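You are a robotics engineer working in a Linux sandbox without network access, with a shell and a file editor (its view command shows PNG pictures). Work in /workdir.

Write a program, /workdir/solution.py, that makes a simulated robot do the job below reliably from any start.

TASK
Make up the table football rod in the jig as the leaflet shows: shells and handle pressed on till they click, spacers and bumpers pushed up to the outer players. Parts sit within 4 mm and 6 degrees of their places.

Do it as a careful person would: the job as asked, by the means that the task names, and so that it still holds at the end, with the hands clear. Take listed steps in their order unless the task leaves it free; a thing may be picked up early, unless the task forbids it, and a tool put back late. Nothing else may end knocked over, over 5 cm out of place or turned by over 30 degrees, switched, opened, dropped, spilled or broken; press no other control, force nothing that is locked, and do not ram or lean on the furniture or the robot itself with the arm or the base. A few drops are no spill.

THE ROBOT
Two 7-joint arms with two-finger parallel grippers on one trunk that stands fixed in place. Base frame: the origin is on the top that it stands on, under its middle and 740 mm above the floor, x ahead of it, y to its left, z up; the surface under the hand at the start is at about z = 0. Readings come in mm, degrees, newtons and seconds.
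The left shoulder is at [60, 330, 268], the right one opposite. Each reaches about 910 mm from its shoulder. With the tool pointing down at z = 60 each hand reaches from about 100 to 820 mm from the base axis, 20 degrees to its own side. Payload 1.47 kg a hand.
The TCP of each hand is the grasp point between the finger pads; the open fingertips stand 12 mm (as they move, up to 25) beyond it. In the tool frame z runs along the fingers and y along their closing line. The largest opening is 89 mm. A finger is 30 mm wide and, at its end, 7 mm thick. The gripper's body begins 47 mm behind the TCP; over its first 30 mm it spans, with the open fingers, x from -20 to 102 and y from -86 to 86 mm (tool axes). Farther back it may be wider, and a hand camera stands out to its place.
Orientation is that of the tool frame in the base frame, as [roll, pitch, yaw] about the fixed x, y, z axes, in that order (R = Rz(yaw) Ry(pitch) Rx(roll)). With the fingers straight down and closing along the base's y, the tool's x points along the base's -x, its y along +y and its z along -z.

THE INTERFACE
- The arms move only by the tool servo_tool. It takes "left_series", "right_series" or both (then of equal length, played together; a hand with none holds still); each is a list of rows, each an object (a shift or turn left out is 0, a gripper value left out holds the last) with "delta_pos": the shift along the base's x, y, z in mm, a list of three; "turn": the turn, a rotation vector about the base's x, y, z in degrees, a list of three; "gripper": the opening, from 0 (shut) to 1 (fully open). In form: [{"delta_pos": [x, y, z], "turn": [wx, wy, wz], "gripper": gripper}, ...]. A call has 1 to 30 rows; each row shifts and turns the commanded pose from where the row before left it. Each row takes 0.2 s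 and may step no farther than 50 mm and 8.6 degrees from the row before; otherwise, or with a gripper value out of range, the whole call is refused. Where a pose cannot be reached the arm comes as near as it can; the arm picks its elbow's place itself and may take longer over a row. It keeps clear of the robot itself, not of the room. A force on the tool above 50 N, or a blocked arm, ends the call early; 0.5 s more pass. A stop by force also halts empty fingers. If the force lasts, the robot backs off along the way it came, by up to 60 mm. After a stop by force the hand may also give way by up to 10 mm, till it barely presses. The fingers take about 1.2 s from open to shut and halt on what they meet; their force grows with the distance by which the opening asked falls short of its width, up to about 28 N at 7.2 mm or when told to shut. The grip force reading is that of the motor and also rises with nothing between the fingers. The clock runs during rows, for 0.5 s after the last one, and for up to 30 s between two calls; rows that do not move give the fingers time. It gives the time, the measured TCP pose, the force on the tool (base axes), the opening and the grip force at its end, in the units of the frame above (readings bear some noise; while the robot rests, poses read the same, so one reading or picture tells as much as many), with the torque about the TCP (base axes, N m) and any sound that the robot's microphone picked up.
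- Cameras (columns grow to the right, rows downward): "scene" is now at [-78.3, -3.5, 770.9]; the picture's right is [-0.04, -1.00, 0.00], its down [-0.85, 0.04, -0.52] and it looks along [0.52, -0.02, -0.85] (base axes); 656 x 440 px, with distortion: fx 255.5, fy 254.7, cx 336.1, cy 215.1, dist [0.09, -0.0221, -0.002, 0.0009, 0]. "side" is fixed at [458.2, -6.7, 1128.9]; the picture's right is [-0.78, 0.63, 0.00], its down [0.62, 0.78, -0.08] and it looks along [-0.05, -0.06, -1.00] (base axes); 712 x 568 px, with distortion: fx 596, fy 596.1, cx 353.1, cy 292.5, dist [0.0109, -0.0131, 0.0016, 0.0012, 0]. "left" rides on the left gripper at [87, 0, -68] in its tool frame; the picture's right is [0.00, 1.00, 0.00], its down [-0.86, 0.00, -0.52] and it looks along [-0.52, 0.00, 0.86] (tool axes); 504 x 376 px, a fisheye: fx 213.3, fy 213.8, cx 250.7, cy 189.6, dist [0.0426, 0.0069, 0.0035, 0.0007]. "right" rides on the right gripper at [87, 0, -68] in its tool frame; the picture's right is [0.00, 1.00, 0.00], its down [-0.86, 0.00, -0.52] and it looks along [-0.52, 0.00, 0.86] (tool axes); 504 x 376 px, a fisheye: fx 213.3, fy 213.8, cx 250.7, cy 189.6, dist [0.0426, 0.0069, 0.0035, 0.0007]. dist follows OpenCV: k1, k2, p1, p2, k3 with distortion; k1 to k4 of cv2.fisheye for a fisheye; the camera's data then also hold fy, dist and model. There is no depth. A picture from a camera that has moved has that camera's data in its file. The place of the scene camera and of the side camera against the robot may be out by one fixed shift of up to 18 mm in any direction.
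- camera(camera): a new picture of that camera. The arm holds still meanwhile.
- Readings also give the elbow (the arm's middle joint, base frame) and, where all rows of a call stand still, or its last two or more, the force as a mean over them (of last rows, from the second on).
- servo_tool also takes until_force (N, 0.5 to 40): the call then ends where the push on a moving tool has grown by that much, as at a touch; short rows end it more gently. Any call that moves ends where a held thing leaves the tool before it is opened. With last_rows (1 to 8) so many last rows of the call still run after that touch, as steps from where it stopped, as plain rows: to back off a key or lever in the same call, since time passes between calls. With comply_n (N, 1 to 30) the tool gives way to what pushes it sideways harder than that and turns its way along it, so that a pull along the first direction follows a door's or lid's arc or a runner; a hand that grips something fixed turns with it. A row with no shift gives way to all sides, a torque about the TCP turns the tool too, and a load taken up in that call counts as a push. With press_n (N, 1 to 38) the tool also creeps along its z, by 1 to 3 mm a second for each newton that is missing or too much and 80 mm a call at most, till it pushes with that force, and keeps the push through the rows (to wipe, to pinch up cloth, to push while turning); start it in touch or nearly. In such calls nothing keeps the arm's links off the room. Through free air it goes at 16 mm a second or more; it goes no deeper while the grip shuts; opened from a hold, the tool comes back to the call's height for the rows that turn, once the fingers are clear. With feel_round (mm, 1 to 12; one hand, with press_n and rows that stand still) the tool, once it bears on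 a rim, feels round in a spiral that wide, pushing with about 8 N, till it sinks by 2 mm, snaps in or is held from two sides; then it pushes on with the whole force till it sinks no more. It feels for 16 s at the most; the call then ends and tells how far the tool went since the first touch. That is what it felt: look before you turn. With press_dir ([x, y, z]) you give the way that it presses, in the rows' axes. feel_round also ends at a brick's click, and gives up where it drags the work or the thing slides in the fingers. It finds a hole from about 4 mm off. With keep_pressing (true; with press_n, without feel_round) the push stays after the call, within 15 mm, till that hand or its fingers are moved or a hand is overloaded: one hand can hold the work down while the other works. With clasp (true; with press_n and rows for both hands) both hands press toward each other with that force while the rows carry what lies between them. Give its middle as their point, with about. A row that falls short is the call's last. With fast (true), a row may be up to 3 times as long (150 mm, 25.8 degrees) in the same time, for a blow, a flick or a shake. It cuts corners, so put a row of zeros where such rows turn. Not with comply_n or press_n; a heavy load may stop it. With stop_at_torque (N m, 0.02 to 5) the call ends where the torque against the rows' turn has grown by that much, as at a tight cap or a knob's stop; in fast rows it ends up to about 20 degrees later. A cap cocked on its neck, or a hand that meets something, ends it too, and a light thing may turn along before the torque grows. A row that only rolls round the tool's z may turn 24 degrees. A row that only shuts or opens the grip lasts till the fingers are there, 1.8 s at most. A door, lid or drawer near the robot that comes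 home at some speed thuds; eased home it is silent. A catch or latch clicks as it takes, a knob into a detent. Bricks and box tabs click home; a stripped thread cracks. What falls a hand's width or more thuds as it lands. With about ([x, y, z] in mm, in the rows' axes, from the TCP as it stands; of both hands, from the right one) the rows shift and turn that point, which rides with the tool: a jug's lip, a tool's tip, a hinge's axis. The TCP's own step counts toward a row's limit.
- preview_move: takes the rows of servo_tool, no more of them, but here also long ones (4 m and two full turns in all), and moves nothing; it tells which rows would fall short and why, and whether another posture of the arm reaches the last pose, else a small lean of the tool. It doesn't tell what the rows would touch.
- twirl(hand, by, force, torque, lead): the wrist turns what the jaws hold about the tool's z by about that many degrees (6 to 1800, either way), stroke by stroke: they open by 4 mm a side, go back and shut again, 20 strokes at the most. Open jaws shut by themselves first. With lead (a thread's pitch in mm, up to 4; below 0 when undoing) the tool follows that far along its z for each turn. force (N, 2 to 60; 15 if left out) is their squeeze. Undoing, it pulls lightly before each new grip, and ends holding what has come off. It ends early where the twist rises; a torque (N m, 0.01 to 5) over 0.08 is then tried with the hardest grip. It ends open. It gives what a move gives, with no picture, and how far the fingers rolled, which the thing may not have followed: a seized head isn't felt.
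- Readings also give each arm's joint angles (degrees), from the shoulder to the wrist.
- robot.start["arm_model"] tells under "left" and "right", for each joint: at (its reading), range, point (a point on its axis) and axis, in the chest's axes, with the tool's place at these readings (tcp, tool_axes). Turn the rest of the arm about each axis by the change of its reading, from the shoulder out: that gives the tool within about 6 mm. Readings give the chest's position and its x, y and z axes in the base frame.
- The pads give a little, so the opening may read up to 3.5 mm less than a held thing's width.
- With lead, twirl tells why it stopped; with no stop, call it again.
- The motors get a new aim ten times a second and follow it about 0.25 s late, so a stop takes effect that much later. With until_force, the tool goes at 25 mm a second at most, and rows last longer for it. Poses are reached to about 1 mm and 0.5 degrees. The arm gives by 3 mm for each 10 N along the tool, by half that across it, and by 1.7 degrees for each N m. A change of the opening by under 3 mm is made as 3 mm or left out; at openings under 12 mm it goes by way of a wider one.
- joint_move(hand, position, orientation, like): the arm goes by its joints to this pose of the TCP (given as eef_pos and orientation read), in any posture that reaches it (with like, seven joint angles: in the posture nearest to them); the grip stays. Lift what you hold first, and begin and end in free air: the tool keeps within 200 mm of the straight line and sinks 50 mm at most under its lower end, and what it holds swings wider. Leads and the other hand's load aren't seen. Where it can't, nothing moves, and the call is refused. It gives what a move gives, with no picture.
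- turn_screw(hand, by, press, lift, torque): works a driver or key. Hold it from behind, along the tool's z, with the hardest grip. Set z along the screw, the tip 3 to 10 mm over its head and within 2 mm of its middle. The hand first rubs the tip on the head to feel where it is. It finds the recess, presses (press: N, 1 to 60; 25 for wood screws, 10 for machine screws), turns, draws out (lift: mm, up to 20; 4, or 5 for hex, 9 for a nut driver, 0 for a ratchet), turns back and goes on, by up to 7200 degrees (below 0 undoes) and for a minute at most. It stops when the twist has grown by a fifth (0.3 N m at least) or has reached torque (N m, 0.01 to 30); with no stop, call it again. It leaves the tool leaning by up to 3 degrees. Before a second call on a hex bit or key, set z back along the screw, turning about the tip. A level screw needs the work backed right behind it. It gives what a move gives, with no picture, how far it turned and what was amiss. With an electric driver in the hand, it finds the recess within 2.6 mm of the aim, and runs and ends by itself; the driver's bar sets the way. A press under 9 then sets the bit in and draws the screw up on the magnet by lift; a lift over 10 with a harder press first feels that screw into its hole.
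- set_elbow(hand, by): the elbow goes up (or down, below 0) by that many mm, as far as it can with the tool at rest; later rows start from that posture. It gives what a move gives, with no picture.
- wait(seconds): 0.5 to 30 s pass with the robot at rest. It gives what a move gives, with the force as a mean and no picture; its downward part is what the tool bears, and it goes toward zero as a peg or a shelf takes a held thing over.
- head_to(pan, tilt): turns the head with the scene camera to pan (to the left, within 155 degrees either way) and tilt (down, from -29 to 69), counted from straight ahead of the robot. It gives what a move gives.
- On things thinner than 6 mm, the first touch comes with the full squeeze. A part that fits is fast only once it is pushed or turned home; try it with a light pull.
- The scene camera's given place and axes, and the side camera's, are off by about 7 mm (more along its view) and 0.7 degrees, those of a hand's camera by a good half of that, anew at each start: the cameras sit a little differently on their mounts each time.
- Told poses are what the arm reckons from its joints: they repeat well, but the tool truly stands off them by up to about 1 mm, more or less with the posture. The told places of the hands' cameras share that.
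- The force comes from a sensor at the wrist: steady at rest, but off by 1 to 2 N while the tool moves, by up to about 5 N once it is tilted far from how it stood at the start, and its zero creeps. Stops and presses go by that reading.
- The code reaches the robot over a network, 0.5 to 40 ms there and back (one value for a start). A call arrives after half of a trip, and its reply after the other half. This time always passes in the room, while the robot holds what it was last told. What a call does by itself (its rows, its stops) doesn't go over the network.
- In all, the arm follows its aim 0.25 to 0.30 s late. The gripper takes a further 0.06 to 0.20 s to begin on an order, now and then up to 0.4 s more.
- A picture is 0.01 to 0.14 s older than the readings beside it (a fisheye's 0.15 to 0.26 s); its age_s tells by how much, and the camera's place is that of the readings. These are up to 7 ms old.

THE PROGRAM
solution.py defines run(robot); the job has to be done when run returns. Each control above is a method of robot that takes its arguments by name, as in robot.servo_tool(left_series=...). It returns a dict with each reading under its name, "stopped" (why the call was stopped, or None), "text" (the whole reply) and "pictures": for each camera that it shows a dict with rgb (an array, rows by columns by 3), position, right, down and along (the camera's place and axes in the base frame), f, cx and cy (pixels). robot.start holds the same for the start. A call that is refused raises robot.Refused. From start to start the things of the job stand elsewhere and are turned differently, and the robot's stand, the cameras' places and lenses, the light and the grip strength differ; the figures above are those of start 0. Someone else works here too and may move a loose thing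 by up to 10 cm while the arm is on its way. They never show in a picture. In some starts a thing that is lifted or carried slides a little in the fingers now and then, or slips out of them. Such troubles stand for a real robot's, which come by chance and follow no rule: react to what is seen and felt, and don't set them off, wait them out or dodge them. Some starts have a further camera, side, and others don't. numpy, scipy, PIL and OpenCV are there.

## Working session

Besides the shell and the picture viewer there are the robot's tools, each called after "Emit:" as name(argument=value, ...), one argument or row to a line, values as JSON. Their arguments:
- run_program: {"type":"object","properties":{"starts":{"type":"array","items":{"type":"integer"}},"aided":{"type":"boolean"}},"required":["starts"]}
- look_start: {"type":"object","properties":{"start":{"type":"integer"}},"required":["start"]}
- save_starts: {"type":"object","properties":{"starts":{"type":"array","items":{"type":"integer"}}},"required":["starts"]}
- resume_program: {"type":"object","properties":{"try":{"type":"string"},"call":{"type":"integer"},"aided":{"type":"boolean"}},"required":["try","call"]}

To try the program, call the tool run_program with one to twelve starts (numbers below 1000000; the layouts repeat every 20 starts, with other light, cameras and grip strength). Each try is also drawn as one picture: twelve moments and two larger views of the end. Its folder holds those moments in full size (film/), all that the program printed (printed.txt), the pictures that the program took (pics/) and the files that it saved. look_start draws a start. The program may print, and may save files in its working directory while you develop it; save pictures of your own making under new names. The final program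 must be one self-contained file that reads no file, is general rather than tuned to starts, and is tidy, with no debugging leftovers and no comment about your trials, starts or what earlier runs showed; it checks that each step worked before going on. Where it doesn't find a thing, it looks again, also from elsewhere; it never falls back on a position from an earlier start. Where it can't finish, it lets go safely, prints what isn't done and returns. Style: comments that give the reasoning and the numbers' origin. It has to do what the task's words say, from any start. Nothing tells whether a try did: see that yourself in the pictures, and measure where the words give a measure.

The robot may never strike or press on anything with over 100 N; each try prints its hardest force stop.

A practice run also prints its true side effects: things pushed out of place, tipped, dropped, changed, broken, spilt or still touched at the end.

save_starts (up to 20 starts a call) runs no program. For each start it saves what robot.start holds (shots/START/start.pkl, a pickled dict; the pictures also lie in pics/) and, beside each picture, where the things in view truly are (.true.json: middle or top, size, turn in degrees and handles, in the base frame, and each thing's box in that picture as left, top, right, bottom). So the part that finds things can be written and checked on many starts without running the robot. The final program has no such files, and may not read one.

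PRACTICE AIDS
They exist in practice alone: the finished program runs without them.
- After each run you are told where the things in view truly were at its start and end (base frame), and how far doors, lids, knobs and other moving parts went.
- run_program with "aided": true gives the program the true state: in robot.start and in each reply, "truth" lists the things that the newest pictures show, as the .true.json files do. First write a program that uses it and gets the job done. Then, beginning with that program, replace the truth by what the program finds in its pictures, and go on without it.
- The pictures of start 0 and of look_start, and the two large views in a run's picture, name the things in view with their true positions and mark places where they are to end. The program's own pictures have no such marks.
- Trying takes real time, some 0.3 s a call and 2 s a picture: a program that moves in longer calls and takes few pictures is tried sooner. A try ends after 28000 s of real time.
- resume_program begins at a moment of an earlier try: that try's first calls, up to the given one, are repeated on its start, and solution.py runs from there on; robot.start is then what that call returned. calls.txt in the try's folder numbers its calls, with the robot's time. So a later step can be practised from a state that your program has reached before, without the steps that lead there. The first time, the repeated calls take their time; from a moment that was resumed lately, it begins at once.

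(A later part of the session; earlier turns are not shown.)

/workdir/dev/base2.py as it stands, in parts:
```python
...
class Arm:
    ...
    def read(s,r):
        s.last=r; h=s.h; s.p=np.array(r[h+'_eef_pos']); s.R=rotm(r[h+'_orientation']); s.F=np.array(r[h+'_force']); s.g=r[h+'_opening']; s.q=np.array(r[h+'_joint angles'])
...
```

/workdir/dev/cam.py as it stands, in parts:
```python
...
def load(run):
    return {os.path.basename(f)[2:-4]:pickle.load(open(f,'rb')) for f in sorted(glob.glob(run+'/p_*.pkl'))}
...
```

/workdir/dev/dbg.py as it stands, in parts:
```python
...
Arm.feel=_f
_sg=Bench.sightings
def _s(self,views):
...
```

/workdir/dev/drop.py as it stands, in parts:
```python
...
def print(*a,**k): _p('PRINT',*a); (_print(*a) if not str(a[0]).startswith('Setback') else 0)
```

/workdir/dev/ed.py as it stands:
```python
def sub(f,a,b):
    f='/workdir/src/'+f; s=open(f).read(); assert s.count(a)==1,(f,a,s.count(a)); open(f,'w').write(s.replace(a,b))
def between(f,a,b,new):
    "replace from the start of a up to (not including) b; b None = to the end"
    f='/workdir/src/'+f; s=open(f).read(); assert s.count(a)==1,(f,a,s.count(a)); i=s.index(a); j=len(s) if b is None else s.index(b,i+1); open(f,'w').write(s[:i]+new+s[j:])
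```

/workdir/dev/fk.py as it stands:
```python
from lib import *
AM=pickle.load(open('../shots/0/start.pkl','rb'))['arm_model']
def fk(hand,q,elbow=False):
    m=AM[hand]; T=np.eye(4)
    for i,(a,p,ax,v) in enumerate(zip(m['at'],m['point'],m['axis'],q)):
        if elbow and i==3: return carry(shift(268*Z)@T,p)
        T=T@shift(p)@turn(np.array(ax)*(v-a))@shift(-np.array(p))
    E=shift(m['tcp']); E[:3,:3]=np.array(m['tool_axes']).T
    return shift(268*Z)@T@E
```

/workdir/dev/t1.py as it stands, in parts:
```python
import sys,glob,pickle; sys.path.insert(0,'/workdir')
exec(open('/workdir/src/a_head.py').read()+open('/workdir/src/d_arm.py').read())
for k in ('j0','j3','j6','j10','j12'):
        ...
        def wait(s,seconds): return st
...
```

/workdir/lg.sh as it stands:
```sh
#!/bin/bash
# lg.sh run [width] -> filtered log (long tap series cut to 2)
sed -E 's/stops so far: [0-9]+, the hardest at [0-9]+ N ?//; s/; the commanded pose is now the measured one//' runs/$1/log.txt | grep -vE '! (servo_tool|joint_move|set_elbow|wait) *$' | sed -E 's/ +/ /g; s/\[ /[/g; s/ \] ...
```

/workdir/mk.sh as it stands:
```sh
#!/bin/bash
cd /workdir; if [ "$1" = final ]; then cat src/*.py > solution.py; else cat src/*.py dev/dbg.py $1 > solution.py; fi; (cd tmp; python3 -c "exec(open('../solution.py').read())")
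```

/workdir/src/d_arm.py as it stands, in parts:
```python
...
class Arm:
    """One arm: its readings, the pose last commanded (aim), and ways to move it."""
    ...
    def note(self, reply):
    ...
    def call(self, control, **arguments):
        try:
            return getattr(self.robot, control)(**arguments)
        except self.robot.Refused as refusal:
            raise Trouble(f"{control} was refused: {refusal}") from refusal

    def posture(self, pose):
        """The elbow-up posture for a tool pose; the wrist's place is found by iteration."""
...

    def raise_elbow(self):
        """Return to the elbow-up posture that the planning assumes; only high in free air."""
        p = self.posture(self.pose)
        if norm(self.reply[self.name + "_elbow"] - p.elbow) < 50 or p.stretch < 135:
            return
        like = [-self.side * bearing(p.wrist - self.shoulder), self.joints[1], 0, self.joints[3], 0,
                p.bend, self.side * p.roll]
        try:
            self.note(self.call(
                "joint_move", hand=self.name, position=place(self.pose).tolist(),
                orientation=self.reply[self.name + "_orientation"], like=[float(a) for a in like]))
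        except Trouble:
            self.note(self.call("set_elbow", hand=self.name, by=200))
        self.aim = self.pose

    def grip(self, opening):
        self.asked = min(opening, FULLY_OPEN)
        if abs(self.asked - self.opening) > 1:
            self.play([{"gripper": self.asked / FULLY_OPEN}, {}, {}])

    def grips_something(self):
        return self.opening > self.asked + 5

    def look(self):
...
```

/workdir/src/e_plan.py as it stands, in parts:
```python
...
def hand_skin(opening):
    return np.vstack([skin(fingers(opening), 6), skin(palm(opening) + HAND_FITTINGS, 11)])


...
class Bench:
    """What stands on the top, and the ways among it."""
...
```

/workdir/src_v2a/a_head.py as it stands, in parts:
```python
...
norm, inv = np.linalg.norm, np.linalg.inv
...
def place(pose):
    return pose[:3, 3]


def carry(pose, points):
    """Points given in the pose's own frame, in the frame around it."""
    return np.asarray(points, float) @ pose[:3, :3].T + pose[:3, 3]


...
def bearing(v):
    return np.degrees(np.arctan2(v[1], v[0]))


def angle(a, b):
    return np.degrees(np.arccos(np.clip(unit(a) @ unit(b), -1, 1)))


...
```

View /workdir/tmp/v.png

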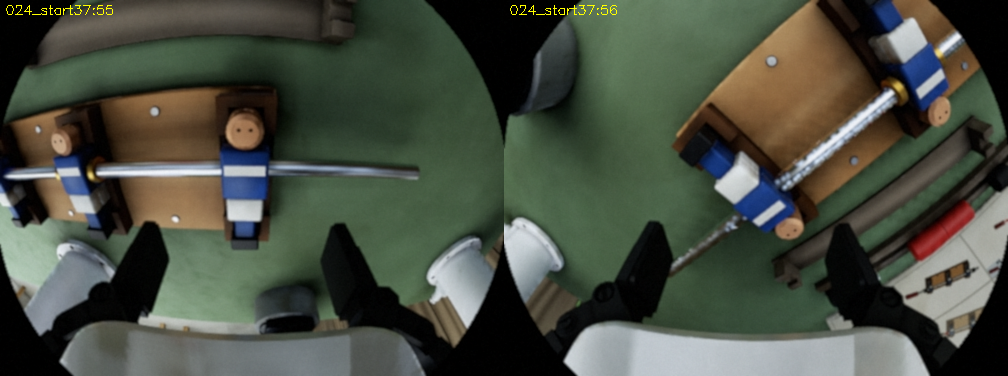

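```bash
cd /workdir; cat > solution.py <<'EOF'
import numpy as np
def run(robot):
    def show(t,r): print(t,r['clock'],r['right_joint angles'],r['right_elbow'],[(x['centre'],x['yaw'],x['tilt']) for x in r['truth'] if 'shell' in x['name'] and abs(x['centre'][1]-60)<10],[l for l in r['text'].split('\n') if l.startswith('heard')])
    for s in (.5,1.5,10,30): show('wait',robot.wait(seconds=s))
EOF
```

```text
(no output)
```

Emit:
resume_program(
  try="024_start37",
  call=312,
  aided=true,
)

```text
start 37: the program ran to its end; ended at 594 s after 4 calls; force stops 0; side effects: none; picture: runs/025_start37/film.png
truly, at the start (base frame, mm): player back shell middle [152.0, 583.0, 10.0], turned 112.0 degrees; player back shell middle [263.0, 477.0, 10.0], turned -164.0 degrees; player back shell middle [407.0, 533.0, 10.0], turned 84.0 degrees; steel rod middle [374.0, 133.0, 30.0], turned -2.0 degrees; nylon spacer middle [456.0, 349.0, 22.0], turned 90.0 degrees; rubber bumper middle [457.0, 294.0, 25.0], turned 90.0 degrees; nylon spacer middle [458.0, 74.0, 22.0], turned 90.0 degrees; rubber bumper middle [458.0, 19.0, 25.0], turned 90.0 degrees; player front shell middle [344.0, -393.0, 7.0], turned 65.0 degrees; player front shell middle [397.0, -185.0, 7.0], turned 12.0 degrees; player front shell middle [224.0, -236.0, 7.0], turned -140.0 degrees; rod handle middle [457.0, 182.0, 27.0], turned -90.0 degrees; leaflet middle [630.0, 161.0, 133.0], turned -84.0 degrees; rod rest middle [374.0, 136.0, 16.0], turned -92.0 degrees; grooved batten middle [457.0, 184.0, 6.0], turned -90.0 degrees
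truly, at the end (base frame, mm): player back shell middle [241.0, 210.0, 34.0], turned -90.0 degrees; player back shell middle [241.0, 360.0, 34.0], turned -90.0 degrees; player back shell middle [240.0, 61.0, 34.0], turned -90.0 degrees; steel rod middle [256.0, 178.0, 38.0], turned 0.0 degrees; nylon spacer middle [456.0, 349.0, 22.0], turned 90.0 degrees; rubber bumper middle [457.0, 294.0, 25.0], turned 90.0 degrees; nylon spacer middle [458.0, 74.0, 22.0], turned 90.0 degrees; rubber bumper middle [458.0, 19.0, 25.0], turned 90.0 degrees; player front shell middle [240.0, 61.0, 46.0], turned -91.0 degrees; player front shell middle [241.0, 210.0, 45.0], turned -90.0 degrees; player front shell middle [241.0, 360.0, 45.0], turned -90.0 degrees; rod handle middle [457.0, 182.0, 27.0], turned -90.0 degrees; rod rest middle [373.0, 136.0, 16.0], turned -92.0 degrees; grooved batten middle [457.0, 184.0, 6.0], turned -90.0 degrees; leaflet middle [630.0, 161.0, 133.0], turned -84.0 degrees
wait 550.8 [-18.1, 36.1, 87.7, 132.1, -45.1, 55.9, -36.6] [241.8, -334.0, 504.0] [([240.0, 61.0, 34.0], -90.0, 0), ([240.0, 61.0, 46.0], -91.0, 1)] []
wait 552.8 [-18.1, 36.1, 87.7, 132.1, -45.1, 55.9, -36.6] [241.8, -334.0, 504.0] [([240.0, 61.0, 34.0], -90.0, 0), ([240.0, 61.0, 46.0], -91.0, 1)] []
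wait 563.3 [-18.1, 36.1, 87.7, 132.1, -45.1, 55.9, -36.6] [241.8, -334.0, 504.0] [([240.0, 61.0, 34.0], -90.0, 0), ([240.0, 61.0, 46.0], -91.0, 1)] []
wait 593.8 [-18.1, 36.1, 87.7, 132.1, -45.1, 55.9, -36.6] [241.8, -334.0, 504.0] [([240.0, 61.0, 34.0], -90.0, 0), ([240.0, 61.0, 46.0], -91.0, 1)] []
```

```bash
cd /workdir; ./mk.sh; cd dev; python3 -c "
from fk import *
a=np.array([-18.1, 36.1, 87.7, 132.1, -45.1, 55.9, -36.6]); b=np.array([32.6, 3.2, 32.8, 135.0, -2.3, 42.6, -68.0])
for s in np.linspace(0,1,7):
    P=fk('right',a+s*(b-a)); print(place(P),angle(P[:3,2],-Z),carry(P,hand_skin(89))[:,2].min())
"
```

```text
[238.47  60.32 110.54] 0.15836852480169683 97.95654093886856
[222.05  48.64  81.71] 5.463679236586119 64.16296244785323
[215.31  39.26  64.91] 8.801264919376184 44.38676392485139
[216.19  35.04  59.68] 9.898821428607686 38.2422677295356
[222.1   37.35  65.68] 8.750534062139522 45.308343098397074
[230.36  46.12  82.58] 5.460523614406286 65.16098737518107
[238.55  59.95 109.92] 0.3253488443235918 97.11848965955888
```

```bash
cd /workdir/dev; python3 -c "
from fk import *
for s in (0,1,2,5,8,10,17):
    d=pickle.load(open(f'../shots/{s}/start.pkl','rb')); print(s,np.round(d['left_joint angles']),np.round(d['left_eef_pos']),np.round(d['right_joint angles']),np.round(d['right_eef_pos']))
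for r in ('022_start21','022_start25','022_start28','022_start30','024_start37'):
    print(open(f'../runs/{r}/calls.txt').read().split('\n')[2:9])
    for n in (0,2): d=pickle.load(open(f'../runs/{r}/v_{n:03d}.pkl','rb')); print('   ',d['hand'],d['joints'])
Q=np.array([pickle.load(open(f,'rb'))['joints'] for f in glob.glob('../runs/022*/v_*.pkl')]); print(np.percentile(Q,[0,1,50,99,100],axis=0))
"
```

```text
0 [  27.   -4.    3.  115.    0.   69. -150.] [452. 100. 268.] [  73.  -45.  -42.  128.  -28.   88. -139.] [ 382. -261.  316.]
1 [  18.   13.   20.   96.   -5.   71. -140.] [496.  10. 258.] [-88. -16.  23. 122.   7.  74. 112.] [ 248. -684.  292.]
2 [  61.  -22.  -22.  119.   -8.   81. -138.] [372. 121. 336.] [  76.  -26.  -61.  124.  -24.   71. -153.] [ 471. -285.  251.]
5 [  31.    9.   10.   89.   -2.   82. -139.] [463.  -3. 334.] [-61. -24.  36. 117.  14.  83. 150.] [ 427. -437.  341.]
8 [  23.    7.   15.  106.   -2.   68. -141.] [462.  21. 247.] [  68.  -37.  -57.  125.  -31.   79. -156.] [ 447. -355.  274.]
10 [  30.   15.   14.   98.   -4.   67. -134.] [461. -42. 226.] [-60. -33.  35. 125.  19.  83. 148.] [ 398. -408.  322.]
17 [-46. -20.  17. 125.   6.  75. 149.] [404. 493. 298.] [  32.   10.   10.   94.   -2.   76. -138.] [463.  14. 296.]
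['3 3.5 s servo_tool', '4 4.8 s servo_tool', '5 8.6 s servo_tool', '6 15.4 s joint_move', '7 17.9 s servo_tool', '8 23.6 s servo_tool', '9 27.0 s servo_tool']
    left [-2.3, -26.7, 5.2, 134.9, 18.0, 71.9, -93.4]
    right [21.2, -27.5, -14.6, 135.1, 8.8, 70.0, -84.7]
['3 3.4 s servo_tool', '4 4.8 s servo_tool', '5 7.2 s servo_tool', '6 14.3 s joint_move', '7 17.3 s servo_tool', '8 23.0 s servo_tool', '9 24.4 s joint_move']
    right [2.6, -26.4, 1.2, 134.7, 16.0, 71.7, -91.6]
    left [17.3, -27.4, -11.2, 135.3, 10.2, 70.1, -86.2]
['3 3.5 s servo_tool', '4 4.8 s servo_tool', '5 6.8 s servo_tool', '6 14.1 s joint_move', '7 16.7 s servo_tool', '8 22.4 s servo_tool', '9 23.9 s joint_move']
    right [4.3, -26.6, -0.4, 134.9, 15.5, 71.4, -90.9]
    left [22.0, -28.1, -15.2, 135.6, 8.3, 69.6, -84.4]
['3 3.5 s servo_tool', '4 4.8 s servo_tool', '5 7.4 s servo_tool', '6 14.7 s joint_move', '7 17.8 s servo_tool', '8 23.5 s servo_tool', '9 26.9 s servo_tool']
    left [1.7, -26.9, 1.8, 135.3, 16.7, 71.2, -91.9]
    right [3.7, -26.9, 0.2, 135.3, 15.9, 71.1, -91.1]
['3 3.4 s servo_tool', '4 4.7 s servo_tool', '5 7.2 s servo_tool', '6 14.6 s joint_move', '7 17.5 s servo_tool', '8 23.1 s servo_tool', '9 26.5 s servo_tool']
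    left [0.3, -26.9, 2.9, 135.1, 17.4, 71.6, -92.6]
    right [6.1, -26.9, -2.0, 135.4, 14.9, 70.8, -90.6]
[[-119.8   -61.6   -54.1    74.7   -49.1    15.6  -166.8 ]
 [ -41.38  -52.57  -34.37   86.8   -33.12   27.19 -157.08]
 [  36.3   -11.5     3.7   144.      1.     44.    -36.5 ]
 [  84.45   36.4    48.72  177.2    20.5    75.75  146.3 ]
 [ 105.7    48.4   155.2   178.8    23.8    77.6   163.8 ]]
```

```bash
cd /workdir/dev; cat > _e.py <<'EOF'
from ed import *
between('d_arm.py','    def raise_elbow(self):','    def grip(self, opening):','''    def raise_elbow(self):
        """Return to the elbow-up posture that the planning assumes; the elbow drifts on the way.

        By the arm's model, turning the joints by 55 degrees at once dips the tool by 50 mm.
        The dip goes with the square of the turn, so steps of 15 degrees keep it under 5 mm.
        """
        p = self.posture(self.pose)
        for _ in range(8):
            if norm(self.reply[self.name + "_elbow"] - p.elbow) < 50 or p.stretch < 135:
                return
            like = np.array(self.joints)
            like[[0, 2, 4, 5]] = -self.side * bearing(p.wrist - self.shoulder), 0, 0, p.bend
            change = like - self.joints
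            like = self.joints + change * 15 / max(15, *abs(change))
            try:
                self.note(self.call("joint_move", hand=self.name, position=place(self.pose).tolist(),
                                    orientation=self.reply[self.name + "_orientation"],
                                    like=like.tolist()))
            except Trouble:
                self.note(self.call("set_elbow", hand=self.name, by=200))
            self.aim = self.pose

''')
s=open('dbg.py').read()
s=s.replace("_sg=Bench.sightings","""_note=Arm.note; _jm=open('jm.txt','w')
def _no(self,reply):
    q=getattr(self,'joints',None); _note(self,reply)
    if _sys._getframe(1).f_code.co_name=='raise_elbow': _print(_calls[0],self.name,*q,*self.joints,round(norm(reply[self.name+'_elbow']-self.posture(self.pose).elbow)),file=_jm,flush=True)
Arm.note=_no
_sg=Bench.sightings""")
open('dbg.py','w').write(s)
EOF
python3 _e.py; cd ..; ./mk.sh; for r in 20 27 30; do echo == $r; ./lg.sh 024_start$r 190 | awk '/DROP/{n=0; s=""} {n++; if(n<12) s=s"\n"$0} END{print s}'; grep PRINT runs/024_start$r/log.txt | cut -d' ' -f3- | cut -c1-100 | sort | uniq -c; done; grep -h -A1 DROP runs/024*/log.txt | grep -v "^--" | sed -E 's/array//g; s/ +/ /g; s/^c[0-9]+ [0-9]+s//; s/\.0//g;s/\.([],])/\1/g' | paste - - | grep -vE "back|front" | cut -c1-170
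```

```text
== 20

c537 DROP handle row 0
c541 truth [(array([474., -165., 16]), 174.0, 89)] hand [436.5 -160.4 75]
c541 PRINT Setback: dropped on purpose.
c551 STUDY handle [89, 90, 91] [436.5 -160.5 38] -> ha [474.5 -165.3 15.7] up [0 0 1] err [0.5 -0.3 -0.3] -83.5 tilt 89
c551 PRINT Setback: no hand can bring the handle to its place.
c561 STUDY handle [92, 93, 94] [474.5 -165.3 16.5] -> ha [475.4 -165.7 15.3] up [0 0 1] err [1.4 -0.7 -0.7] -84.2 tilt 89
c561 PRINT Setback: no hand can bring the handle to its place.
c571 STUDY handle [95, 96, 97] [475.4 -165.7 16.5] -> ha [474.8 -165.5 15.2] up [0 0 1] err [0.8 -0.5 -0.8] -84.4 tilt 89
c571 PRINT Setback: no hand can bring the handle to its place.
c580 STUDY handle [98, 99, 100] [474.8 -165.5 16.5] -> ha [474.6 -165.9 15.7] up [0 0 1] err [0.6 -0.9 -0.3] -84.2 tilt 89
c580 PRINT Setback: no hand can bring the handle to its place.
      1 PRINT Not done, or not made sure of: the handle.
      4 PRINT Setback: dropped on purpose.
     15 PRINT Setback: no hand can bring the handle to its place.
      1 PRINT Setback: the jaws shut to 0.0 mm, not on the front shell.
== 27

c539 DROP handle row 11
c543 truth [(array([-35., -435., 17]), 165.0, 89)] hand [256.2 -446.3 79.2]
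c543 PRINT Setback: dropped on purpose.
c556 STUDY handle [82, 83, 84] [254 -446.7 38] -> None err [289 -11.7 21] -75.2 tilt 89
c575 ! servo_tool left hand out of reach, approached as far as the arm can: row 20 (row 20: the arm would meet the other arm; short by 20.0 mm and 1.0 degrees)
c575 PRINT Setback: the left hand fell short of its aim.
c602 ! servo_tool right hand out of reach, approached as far as the arm can: row 25 (row 25: the arm would meet the robot's body; short by 4.0 mm and 8.0 degrees)
c602 PRINT Setback: the right hand fell short of its aim.
c605 ! servo_tool right hand out of reach, approached as far as the arm can: row 5 (row 5: the arm would meet the robot's body; short by 7.0 mm and 1.0 degrees)
c605 PRINT Setback: the right hand fell short of its aim.
c608 ! servo_tool right hand out of reach, approached as far as the arm can: row 2 (row 2: the arm would meet the robot's body; short by 13.0 mm and 2.0 degrees)
      1 PRINT Not done, or not made sure of: the handle.
      4 PRINT Setback: dropped on purpose.
      1 PRINT Setback: the left hand fell short of its aim.
     15 PRINT Setback: the right hand fell short of its aim.
== 30

c163 DROP rod row 5
c167 truth [(array([204., -124., 38]), 0.0, 90)] hand [205.4 -137.5 88.9]
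c167 PRINT Setback: dropped on purpose.
c180 STUDY rod [38, 39, 40] [205.5 -91.2 38] -> ro [204.4 -91.8 36.9] up [0 0 1] err [0.5 -0.3 -0.8] 0.1 tilt 90
c185 fit inspect back [41, 42] [0 -0.3 0.3 0.1 -0.2 -0] share 0.74 pres 0.58 err [-0.2 0.3 -0.2] -0.0 tilt 0
c191 fit inspect back [43, 44] [0.2 0.3 -0.1 0 -0.7 -0.4] share 0.78 pres 0.62 err [-0.2 -0.1 -0.6] -0.4 tilt 0
c195 fit inspect back [45, 46] [0.5 0.4 0 0 -0.2 0.3] share 0.82 pres 0.66 err [0 -0.9 -0.5] 0.3 tilt 0
c198 TAKE right rod cost 10 w 14 [204.4 -91.8 36.9] tw 90/0 -> [204.7 -90.3 38] tw 90/0
c202 fit locate rod [47] [-0.4 -2.1 -0.1 0 0 0.2] share 0.84 pres 0.82 err [0.7 0 -0.9] 0.3 tilt 90
c205 PRINT Setback: the jaws shut to 3.0 mm, not on the rod.
c209 PRINT Setback: the right hand fell short of its aim.
      1 PRINT Not done, or not made sure of: the rod, the middle front shell, the left front shell, the righ
      1 PRINT Setback: dropped on purpose.
     17 PRINT Setback: no hand can bring the rod to its place.
      1 PRINT Setback: the jaws shut to 3.0 mm, not on the rod.
      1 PRINT Setback: the right hand fell short of its aim.
 DROP spacer row 6	 truth [(([256, 81, 37]), 0, 90), (([ 436, -297, 22]), 180, 90)] hand [ 257.2 -405.4 82.9]
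 DROP bumper row 0	 truth [(([256, 100, 37]), -180, 90), (([ 309, -388, 13]), 163, 0)] hand [ 313.9 -382.6 65.1]
 DROP handle row 0	 truth [(([ 474, -165, 16]), 174, 89)] hand [ 436.5 -160.4 75. ]
 DROP rod row 0	 truth [(([332, -18, 30]), 0, 90)] hand [331.4 -33.3 77.2]
 DROP spacer row 4	 truth [(([205, 131, 37]), -180, 90), (([ -15, -542, 13]), 33, 90)] hand [ 305.9 -265.2 110.6]
 DROP bumper row 0	 truth [(([427, 70, 25]), -13, 89), (([ 427, -207, 25]), 1, 90)] hand [427.6 68.6 74.4]
 DROP handle row 0	 truth [(([365, -44, 17]), 94, 89)] hand [428. -45. 75.2]
 DROP rod row 0	 truth [(([384, -34, 30]), -1, 90)] hand [384.3 -45.4 77.4]
 DROP spacer row 2	 truth [(([346, 100, 6]), 129, 180), (([ 461, -108, 22]), -30, 90)] hand [413.6 199.3 110.1]
 DROP spacer row 8	 truth [(([205, 81, 37]), 180, 90), (([ 228, -376, 6]), -48, 180)] hand [ 210.6 -406. 110.1]
 DROP rod row 0	 truth [(([ 356, -168, 30]), 0, 90)] hand [ 356.9 -182.9 78.1]
 DROP spacer row 0	 truth [(([419, 6, 22]), 180, 90), (([ 418, -269, 22]), 3, 90)] hand [419.5 6. 74.1]
 DROP bumper row 0	 truth [(([255, 100, 37]), -180, 90), (([ 388, -325, 23]), -14, 99)] hand [ 418.9 -324.1 74.7]
 DROP handle row 11	 truth [(([ -35, -435, 17]), 165, 89)] hand [ 256.2 -446.3 79.2]
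 DROP rod row 0	 truth [(([ 372, -173, 30]), 3, 90)] hand [ 372.1 -186.4 76.3]
 DROP spacer row 9	 truth [(([255, 31, 37]), 0, 90), (([ 331, -486, 6]), 59, 0)] hand [ 257. -454.9 82.6]
 DROP bumper row 0	 truth [(([480, -29, 25]), -2, 90), (([ 469, -303, 25]), 178, 90)] hand [480.6 -28.3 73.6]
 DROP handle row 0	 truth [(([ 402, -101, 17]), -176, 89)] hand [ 475.2 -139.7 75.2]
 DROP rod row 5	 truth [(([ 204, -124, 38]), 0, 90)] hand [ 205.4 -137.5 88.9]
 DROP spacer row 0	 truth [(([255, 181, 37]), -180, 90), (([ 460, -119, 22]), -1, 90)] hand [ 460. -114.8 74.5]
 DROP bumper row 0	 truth [(([254, 200, 37]), -180, 90), (([ 458, -170, 25]), 179, 90)] hand [ 458.3 -169.8 74.6]
 DROP handle row 2	 truth [(([424, -53, 16]), -4, 88)] hand [411.2 -92.5 109.8]
 DROP spacer row 0	 truth [(([440, 146, 22]), -3, 90), (([ 426, -128, 22]), -1, 90)] hand [439.4 146.6 74.7]
 DROP bumper row 10	 truth [(([253, 254, 19]), 51, 135), (([ 423, -182, 25]), 177, 90)] hand [258.6 268.7 79.2]
 DROP handle row 2	 truth [(([418, -29, 28]), -96, 86)] hand [ 383.2 -109.2 109.8]
```

```bash
cd /workdir; grep -E "^c(19[89]|20[0-9]|21[0-9]|22[0-9]|23[0-9]) " runs/024_start30/log.txt | sed -E 's/ +/ /g' | cut -c1-220; sed -n 202,211p runs/024_start30/calls.txt | tr '\n' ';'; echo; grep -B4 -A3 "pop, thud" runs/014_start3/log.txt | sed -E 's/ +/ /g' | cut -c1-220; grep -E "^c(5[5-9][0-9]|60[0-9]) " runs/024_start27/log.txt | sed -E 's/ +/ /g' | cut -c1-200 | head -12; cd dev; python3 -c "
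from fk import *
for f in sorted(glob.glob('../runs/024_start27/v_*.pkl'))[-9:]:
    d=pickle.load(open(f,'rb')); print(d['call'],d['hand'],place(d['pose']),d['joints'])"
```

```text
c198 365s TAKE right rod cost 10 w 14 [204.4 -91.8 36.9] tw 90/0 -> [204.7 -90.3 38. ] tw 90/0
c202 372s fit locate rod [47] [-0.4 -2.1 -0.1 -0. 0. 0.2] share 0.84 pres 0.82 err [ 0.7 0. -0.9] 0.3 tilt 90
c205 377s PRINT Setback: the jaws shut to 3.0 mm, not on the rod.
c209 384s PRINT Setback: the right hand fell short of its aim.
c214 394s ! servo_tool heard: thud
c234 432s STUDY rod [54, 55, 56] [326. 26. 30.] -> ro [325.3 24.5 26.2] up [-0.1 0. 1. ] err [ 0. -0. 0.3] -1.1 tilt 85
202 371.9 s camera;203 373.0 s servo_tool;204 375.0 s servo_tool;205 376.7 s servo_tool;206 378.1 s servo_tool;207 379.5 s servo_tool;208 380.9 s servo_tool;209 384.4 s servo_tool;210 385.8 s servo_tool;211 387.2 s servo_tool;
c552 944s ! servo_tool stops so far: 1, the hardest at 53 N
c552 944s feel r [ -0. -0. -28.] 8 -> False went [ 0.2 -0.1 -27.9] at [ 255.9 -301.6 30.1] F [ 0.2 -0.1 -0.4] g 47.2
c553 946s ! servo_tool stops so far: 1, the hardest at 53 N
c553 946s PRINT Looking again: the jaws shut to 36.0 mm, not on the handle.
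c554 949s ! servo_tool heard: pop, thud, thud stops so far: 1, the hardest at 53 N stopped in row 14 (right hand): the held thing left the tool; the commanded pose is now th
c554 949s Traceback (most recent call last):
 File "solution.py", line 1399, in run
 try: _run(_
c556 1029s STUDY handle [82, 83, 84] [ 254. -446.7 38. ] -> None err [289. -11.7 21. ] -75.2 tilt 89
c575 1073s ! servo_tool left hand out of reach, approached as far as the arm can: row 20 (row 20: the arm would meet the other arm; short by 20.0 mm and 1.0 degrees)
c575 1073s PRINT Setback: the left hand fell short of its aim.
c602 1128s ! servo_tool right hand out of reach, approached as far as the arm can: row 25 (row 25: the arm would meet the robot's body; short by 4.0 mm and 8.0 degrees)
c602 1128s PRINT Setback: the right hand fell short of its aim.
c605 1133s ! servo_tool right hand out of reach, approached as far as the arm can: row 5 (row 5: the arm would meet the robot's body; short by 7.0 mm and 1.0 degrees)
c605 1133s PRINT Setback: the right hand fell short of its aim.
c608 1137s ! servo_tool right hand out of reach, approached as far as the arm can: row 2 (row 2: the arm would meet the robot's body; short by 13.0 mm and 2.0 degrees)
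c608 1137s PRINT Setback: the right hand fell short of its aim.
580 left [ 399.7 -128.9  280.3] [13.4, 11.4, 40.2, 101.4, 1.9, 57.8, -38.3]
582 left [399.1 120.4 279.9] [-0.8, -22.2, 21.9, 130.6, 24.2, 66.8, -78.6]
584 left [399.  370.1 279.6] [-13.1, -26.0, 2.4, 133.2, 6.4, 73.9, -102.8]
588 right [ 399.9 -129.8  279.8] [18.4, -21.2, 4.1, 131.6, 17.2, 64.8, -74.4]
590 right [ 399.9 -379.8  280.5] [4.7, -24.6, -18.9, 131.3, 7.2, 75.7, -104.3]
592 right [ 400.1 -628.5  280.4] [-4.1, -2.9, -38.0, 110.3, 1.9, 75.2, -132.7]
596 right [ 105.4 -488.6  110.7] [-63.6, -31.9, -0.3, 165.3, -8.3, 70.7, 165.7]
598 right [  77.2 -488.9  110.7] [-67.0, -35.0, -3.0, 167.2, -12.1, 71.3, 162.2]
601 right [ -35.4 -417.7  110.2] [-134.1, -47.6, -2.6, 173.2, -2.3, 74.4, 0.4]
```

View /workdir/runs/024_start27/film.png

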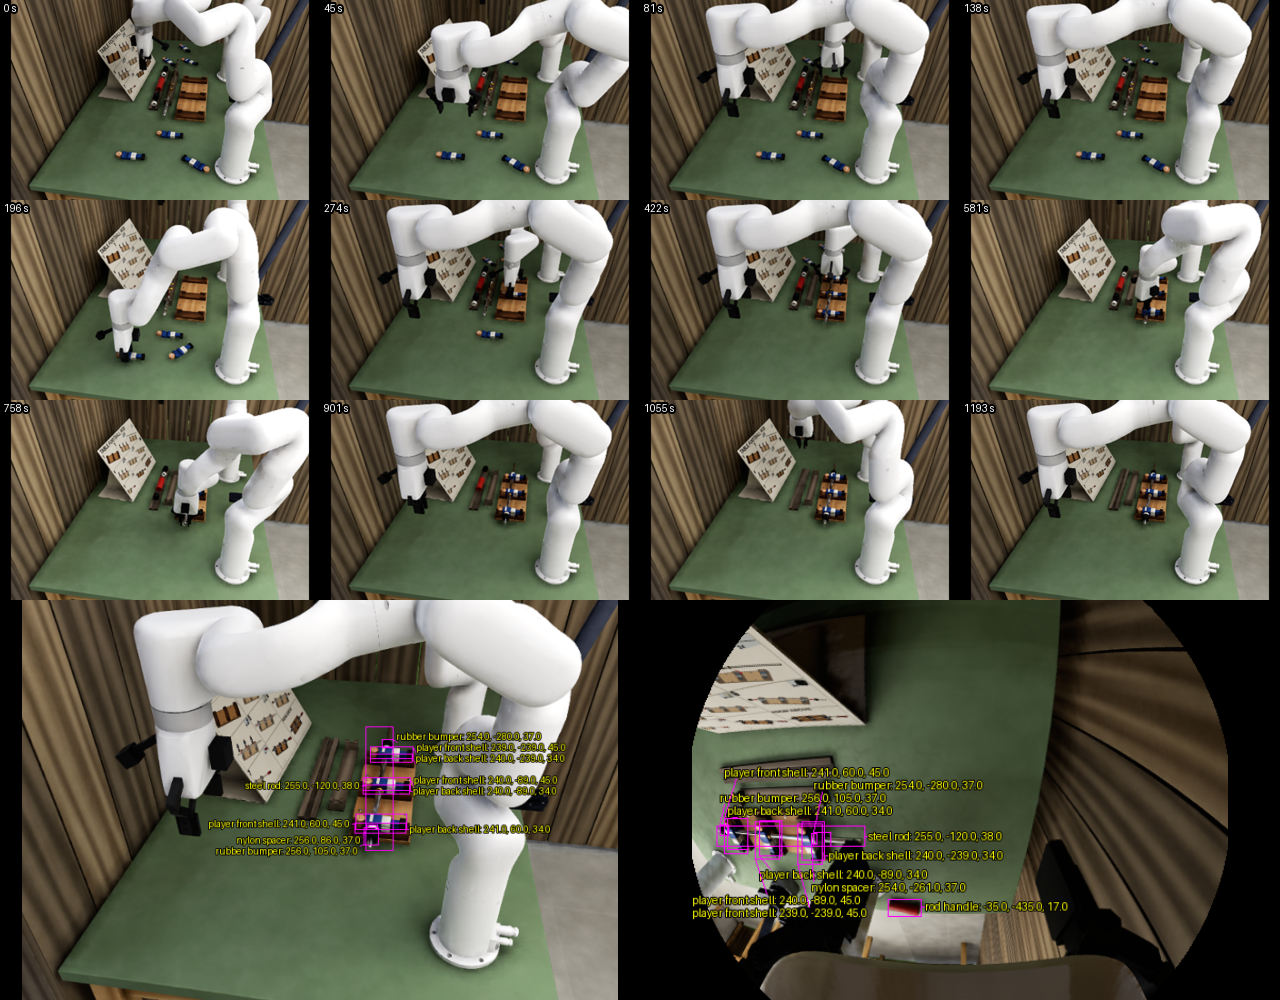

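```bash
cd /workdir; ls; cat mk.sh; wc -l src/*.py dev/*.py
```

```text
dev
lg.sh
lst.py
mk.sh
pics
runs
shots
solution.py
src
src_v1
src_v2a
start0
tmp
#!/bin/bash
cd /workdir; if [ "$1" = final ]; then cat src/*.py > solution.py; else cat src/*.py dev/dbg.py $1 > solution.py; fi; (cd tmp; python3 -c "exec(open('../solution.py').read())")
    94 src/a_head.py
   251 src/b_shapes.py
   407 src/c_vision.py
   206 src/d_arm.py
   376 src/e_plan.py
   553 src/f_job.py
    32 dev/_e.py
    51 dev/base.py
    56 dev/base2.py
    38 dev/c1.py
     8 dev/c2.py
    22 dev/c3.py
     6 dev/c4.py
    30 dev/c5.py
    42 dev/cam.py
    85 dev/dbg.py
    22 dev/drop.py
    36 dev/ds.py
    17 dev/e1.py
    51 dev/e2.py
    25 dev/e3.py
    48 dev/e4.py
    13 dev/e5.py
    24 dev/e6.py
    14 dev/e7.py
    27 dev/e8.py
    15 dev/e9.py
     5 dev/ed.py
     9 dev/fk.py
    10 dev/k1.py
    33 dev/k2.py
     8 dev/k3.py
    24 dev/lib.py
    14 dev/m1.py
    40 dev/m2.py
    15 dev/m3.py
     6 dev/mont.py
    24 dev/o1.py
    25 dev/o2.py
    21 dev/o3.py
     4 dev/o4.py
    17 dev/p1.py
    15 dev/p2.py
    24 dev/s1.py
     7 dev/t1.py
     9 dev/t10.py
     6 dev/t11.py
    16 dev/t2.py
    22 dev/t3.py
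    15 dev/t4.py
    21 dev/t5.py
    21 dev/t6.py
    24 dev/t7.py
     8 dev/t8.py
    51 dev/t9.py
    15 dev/tr.py
     6 dev/vw.py
  3064 total
```

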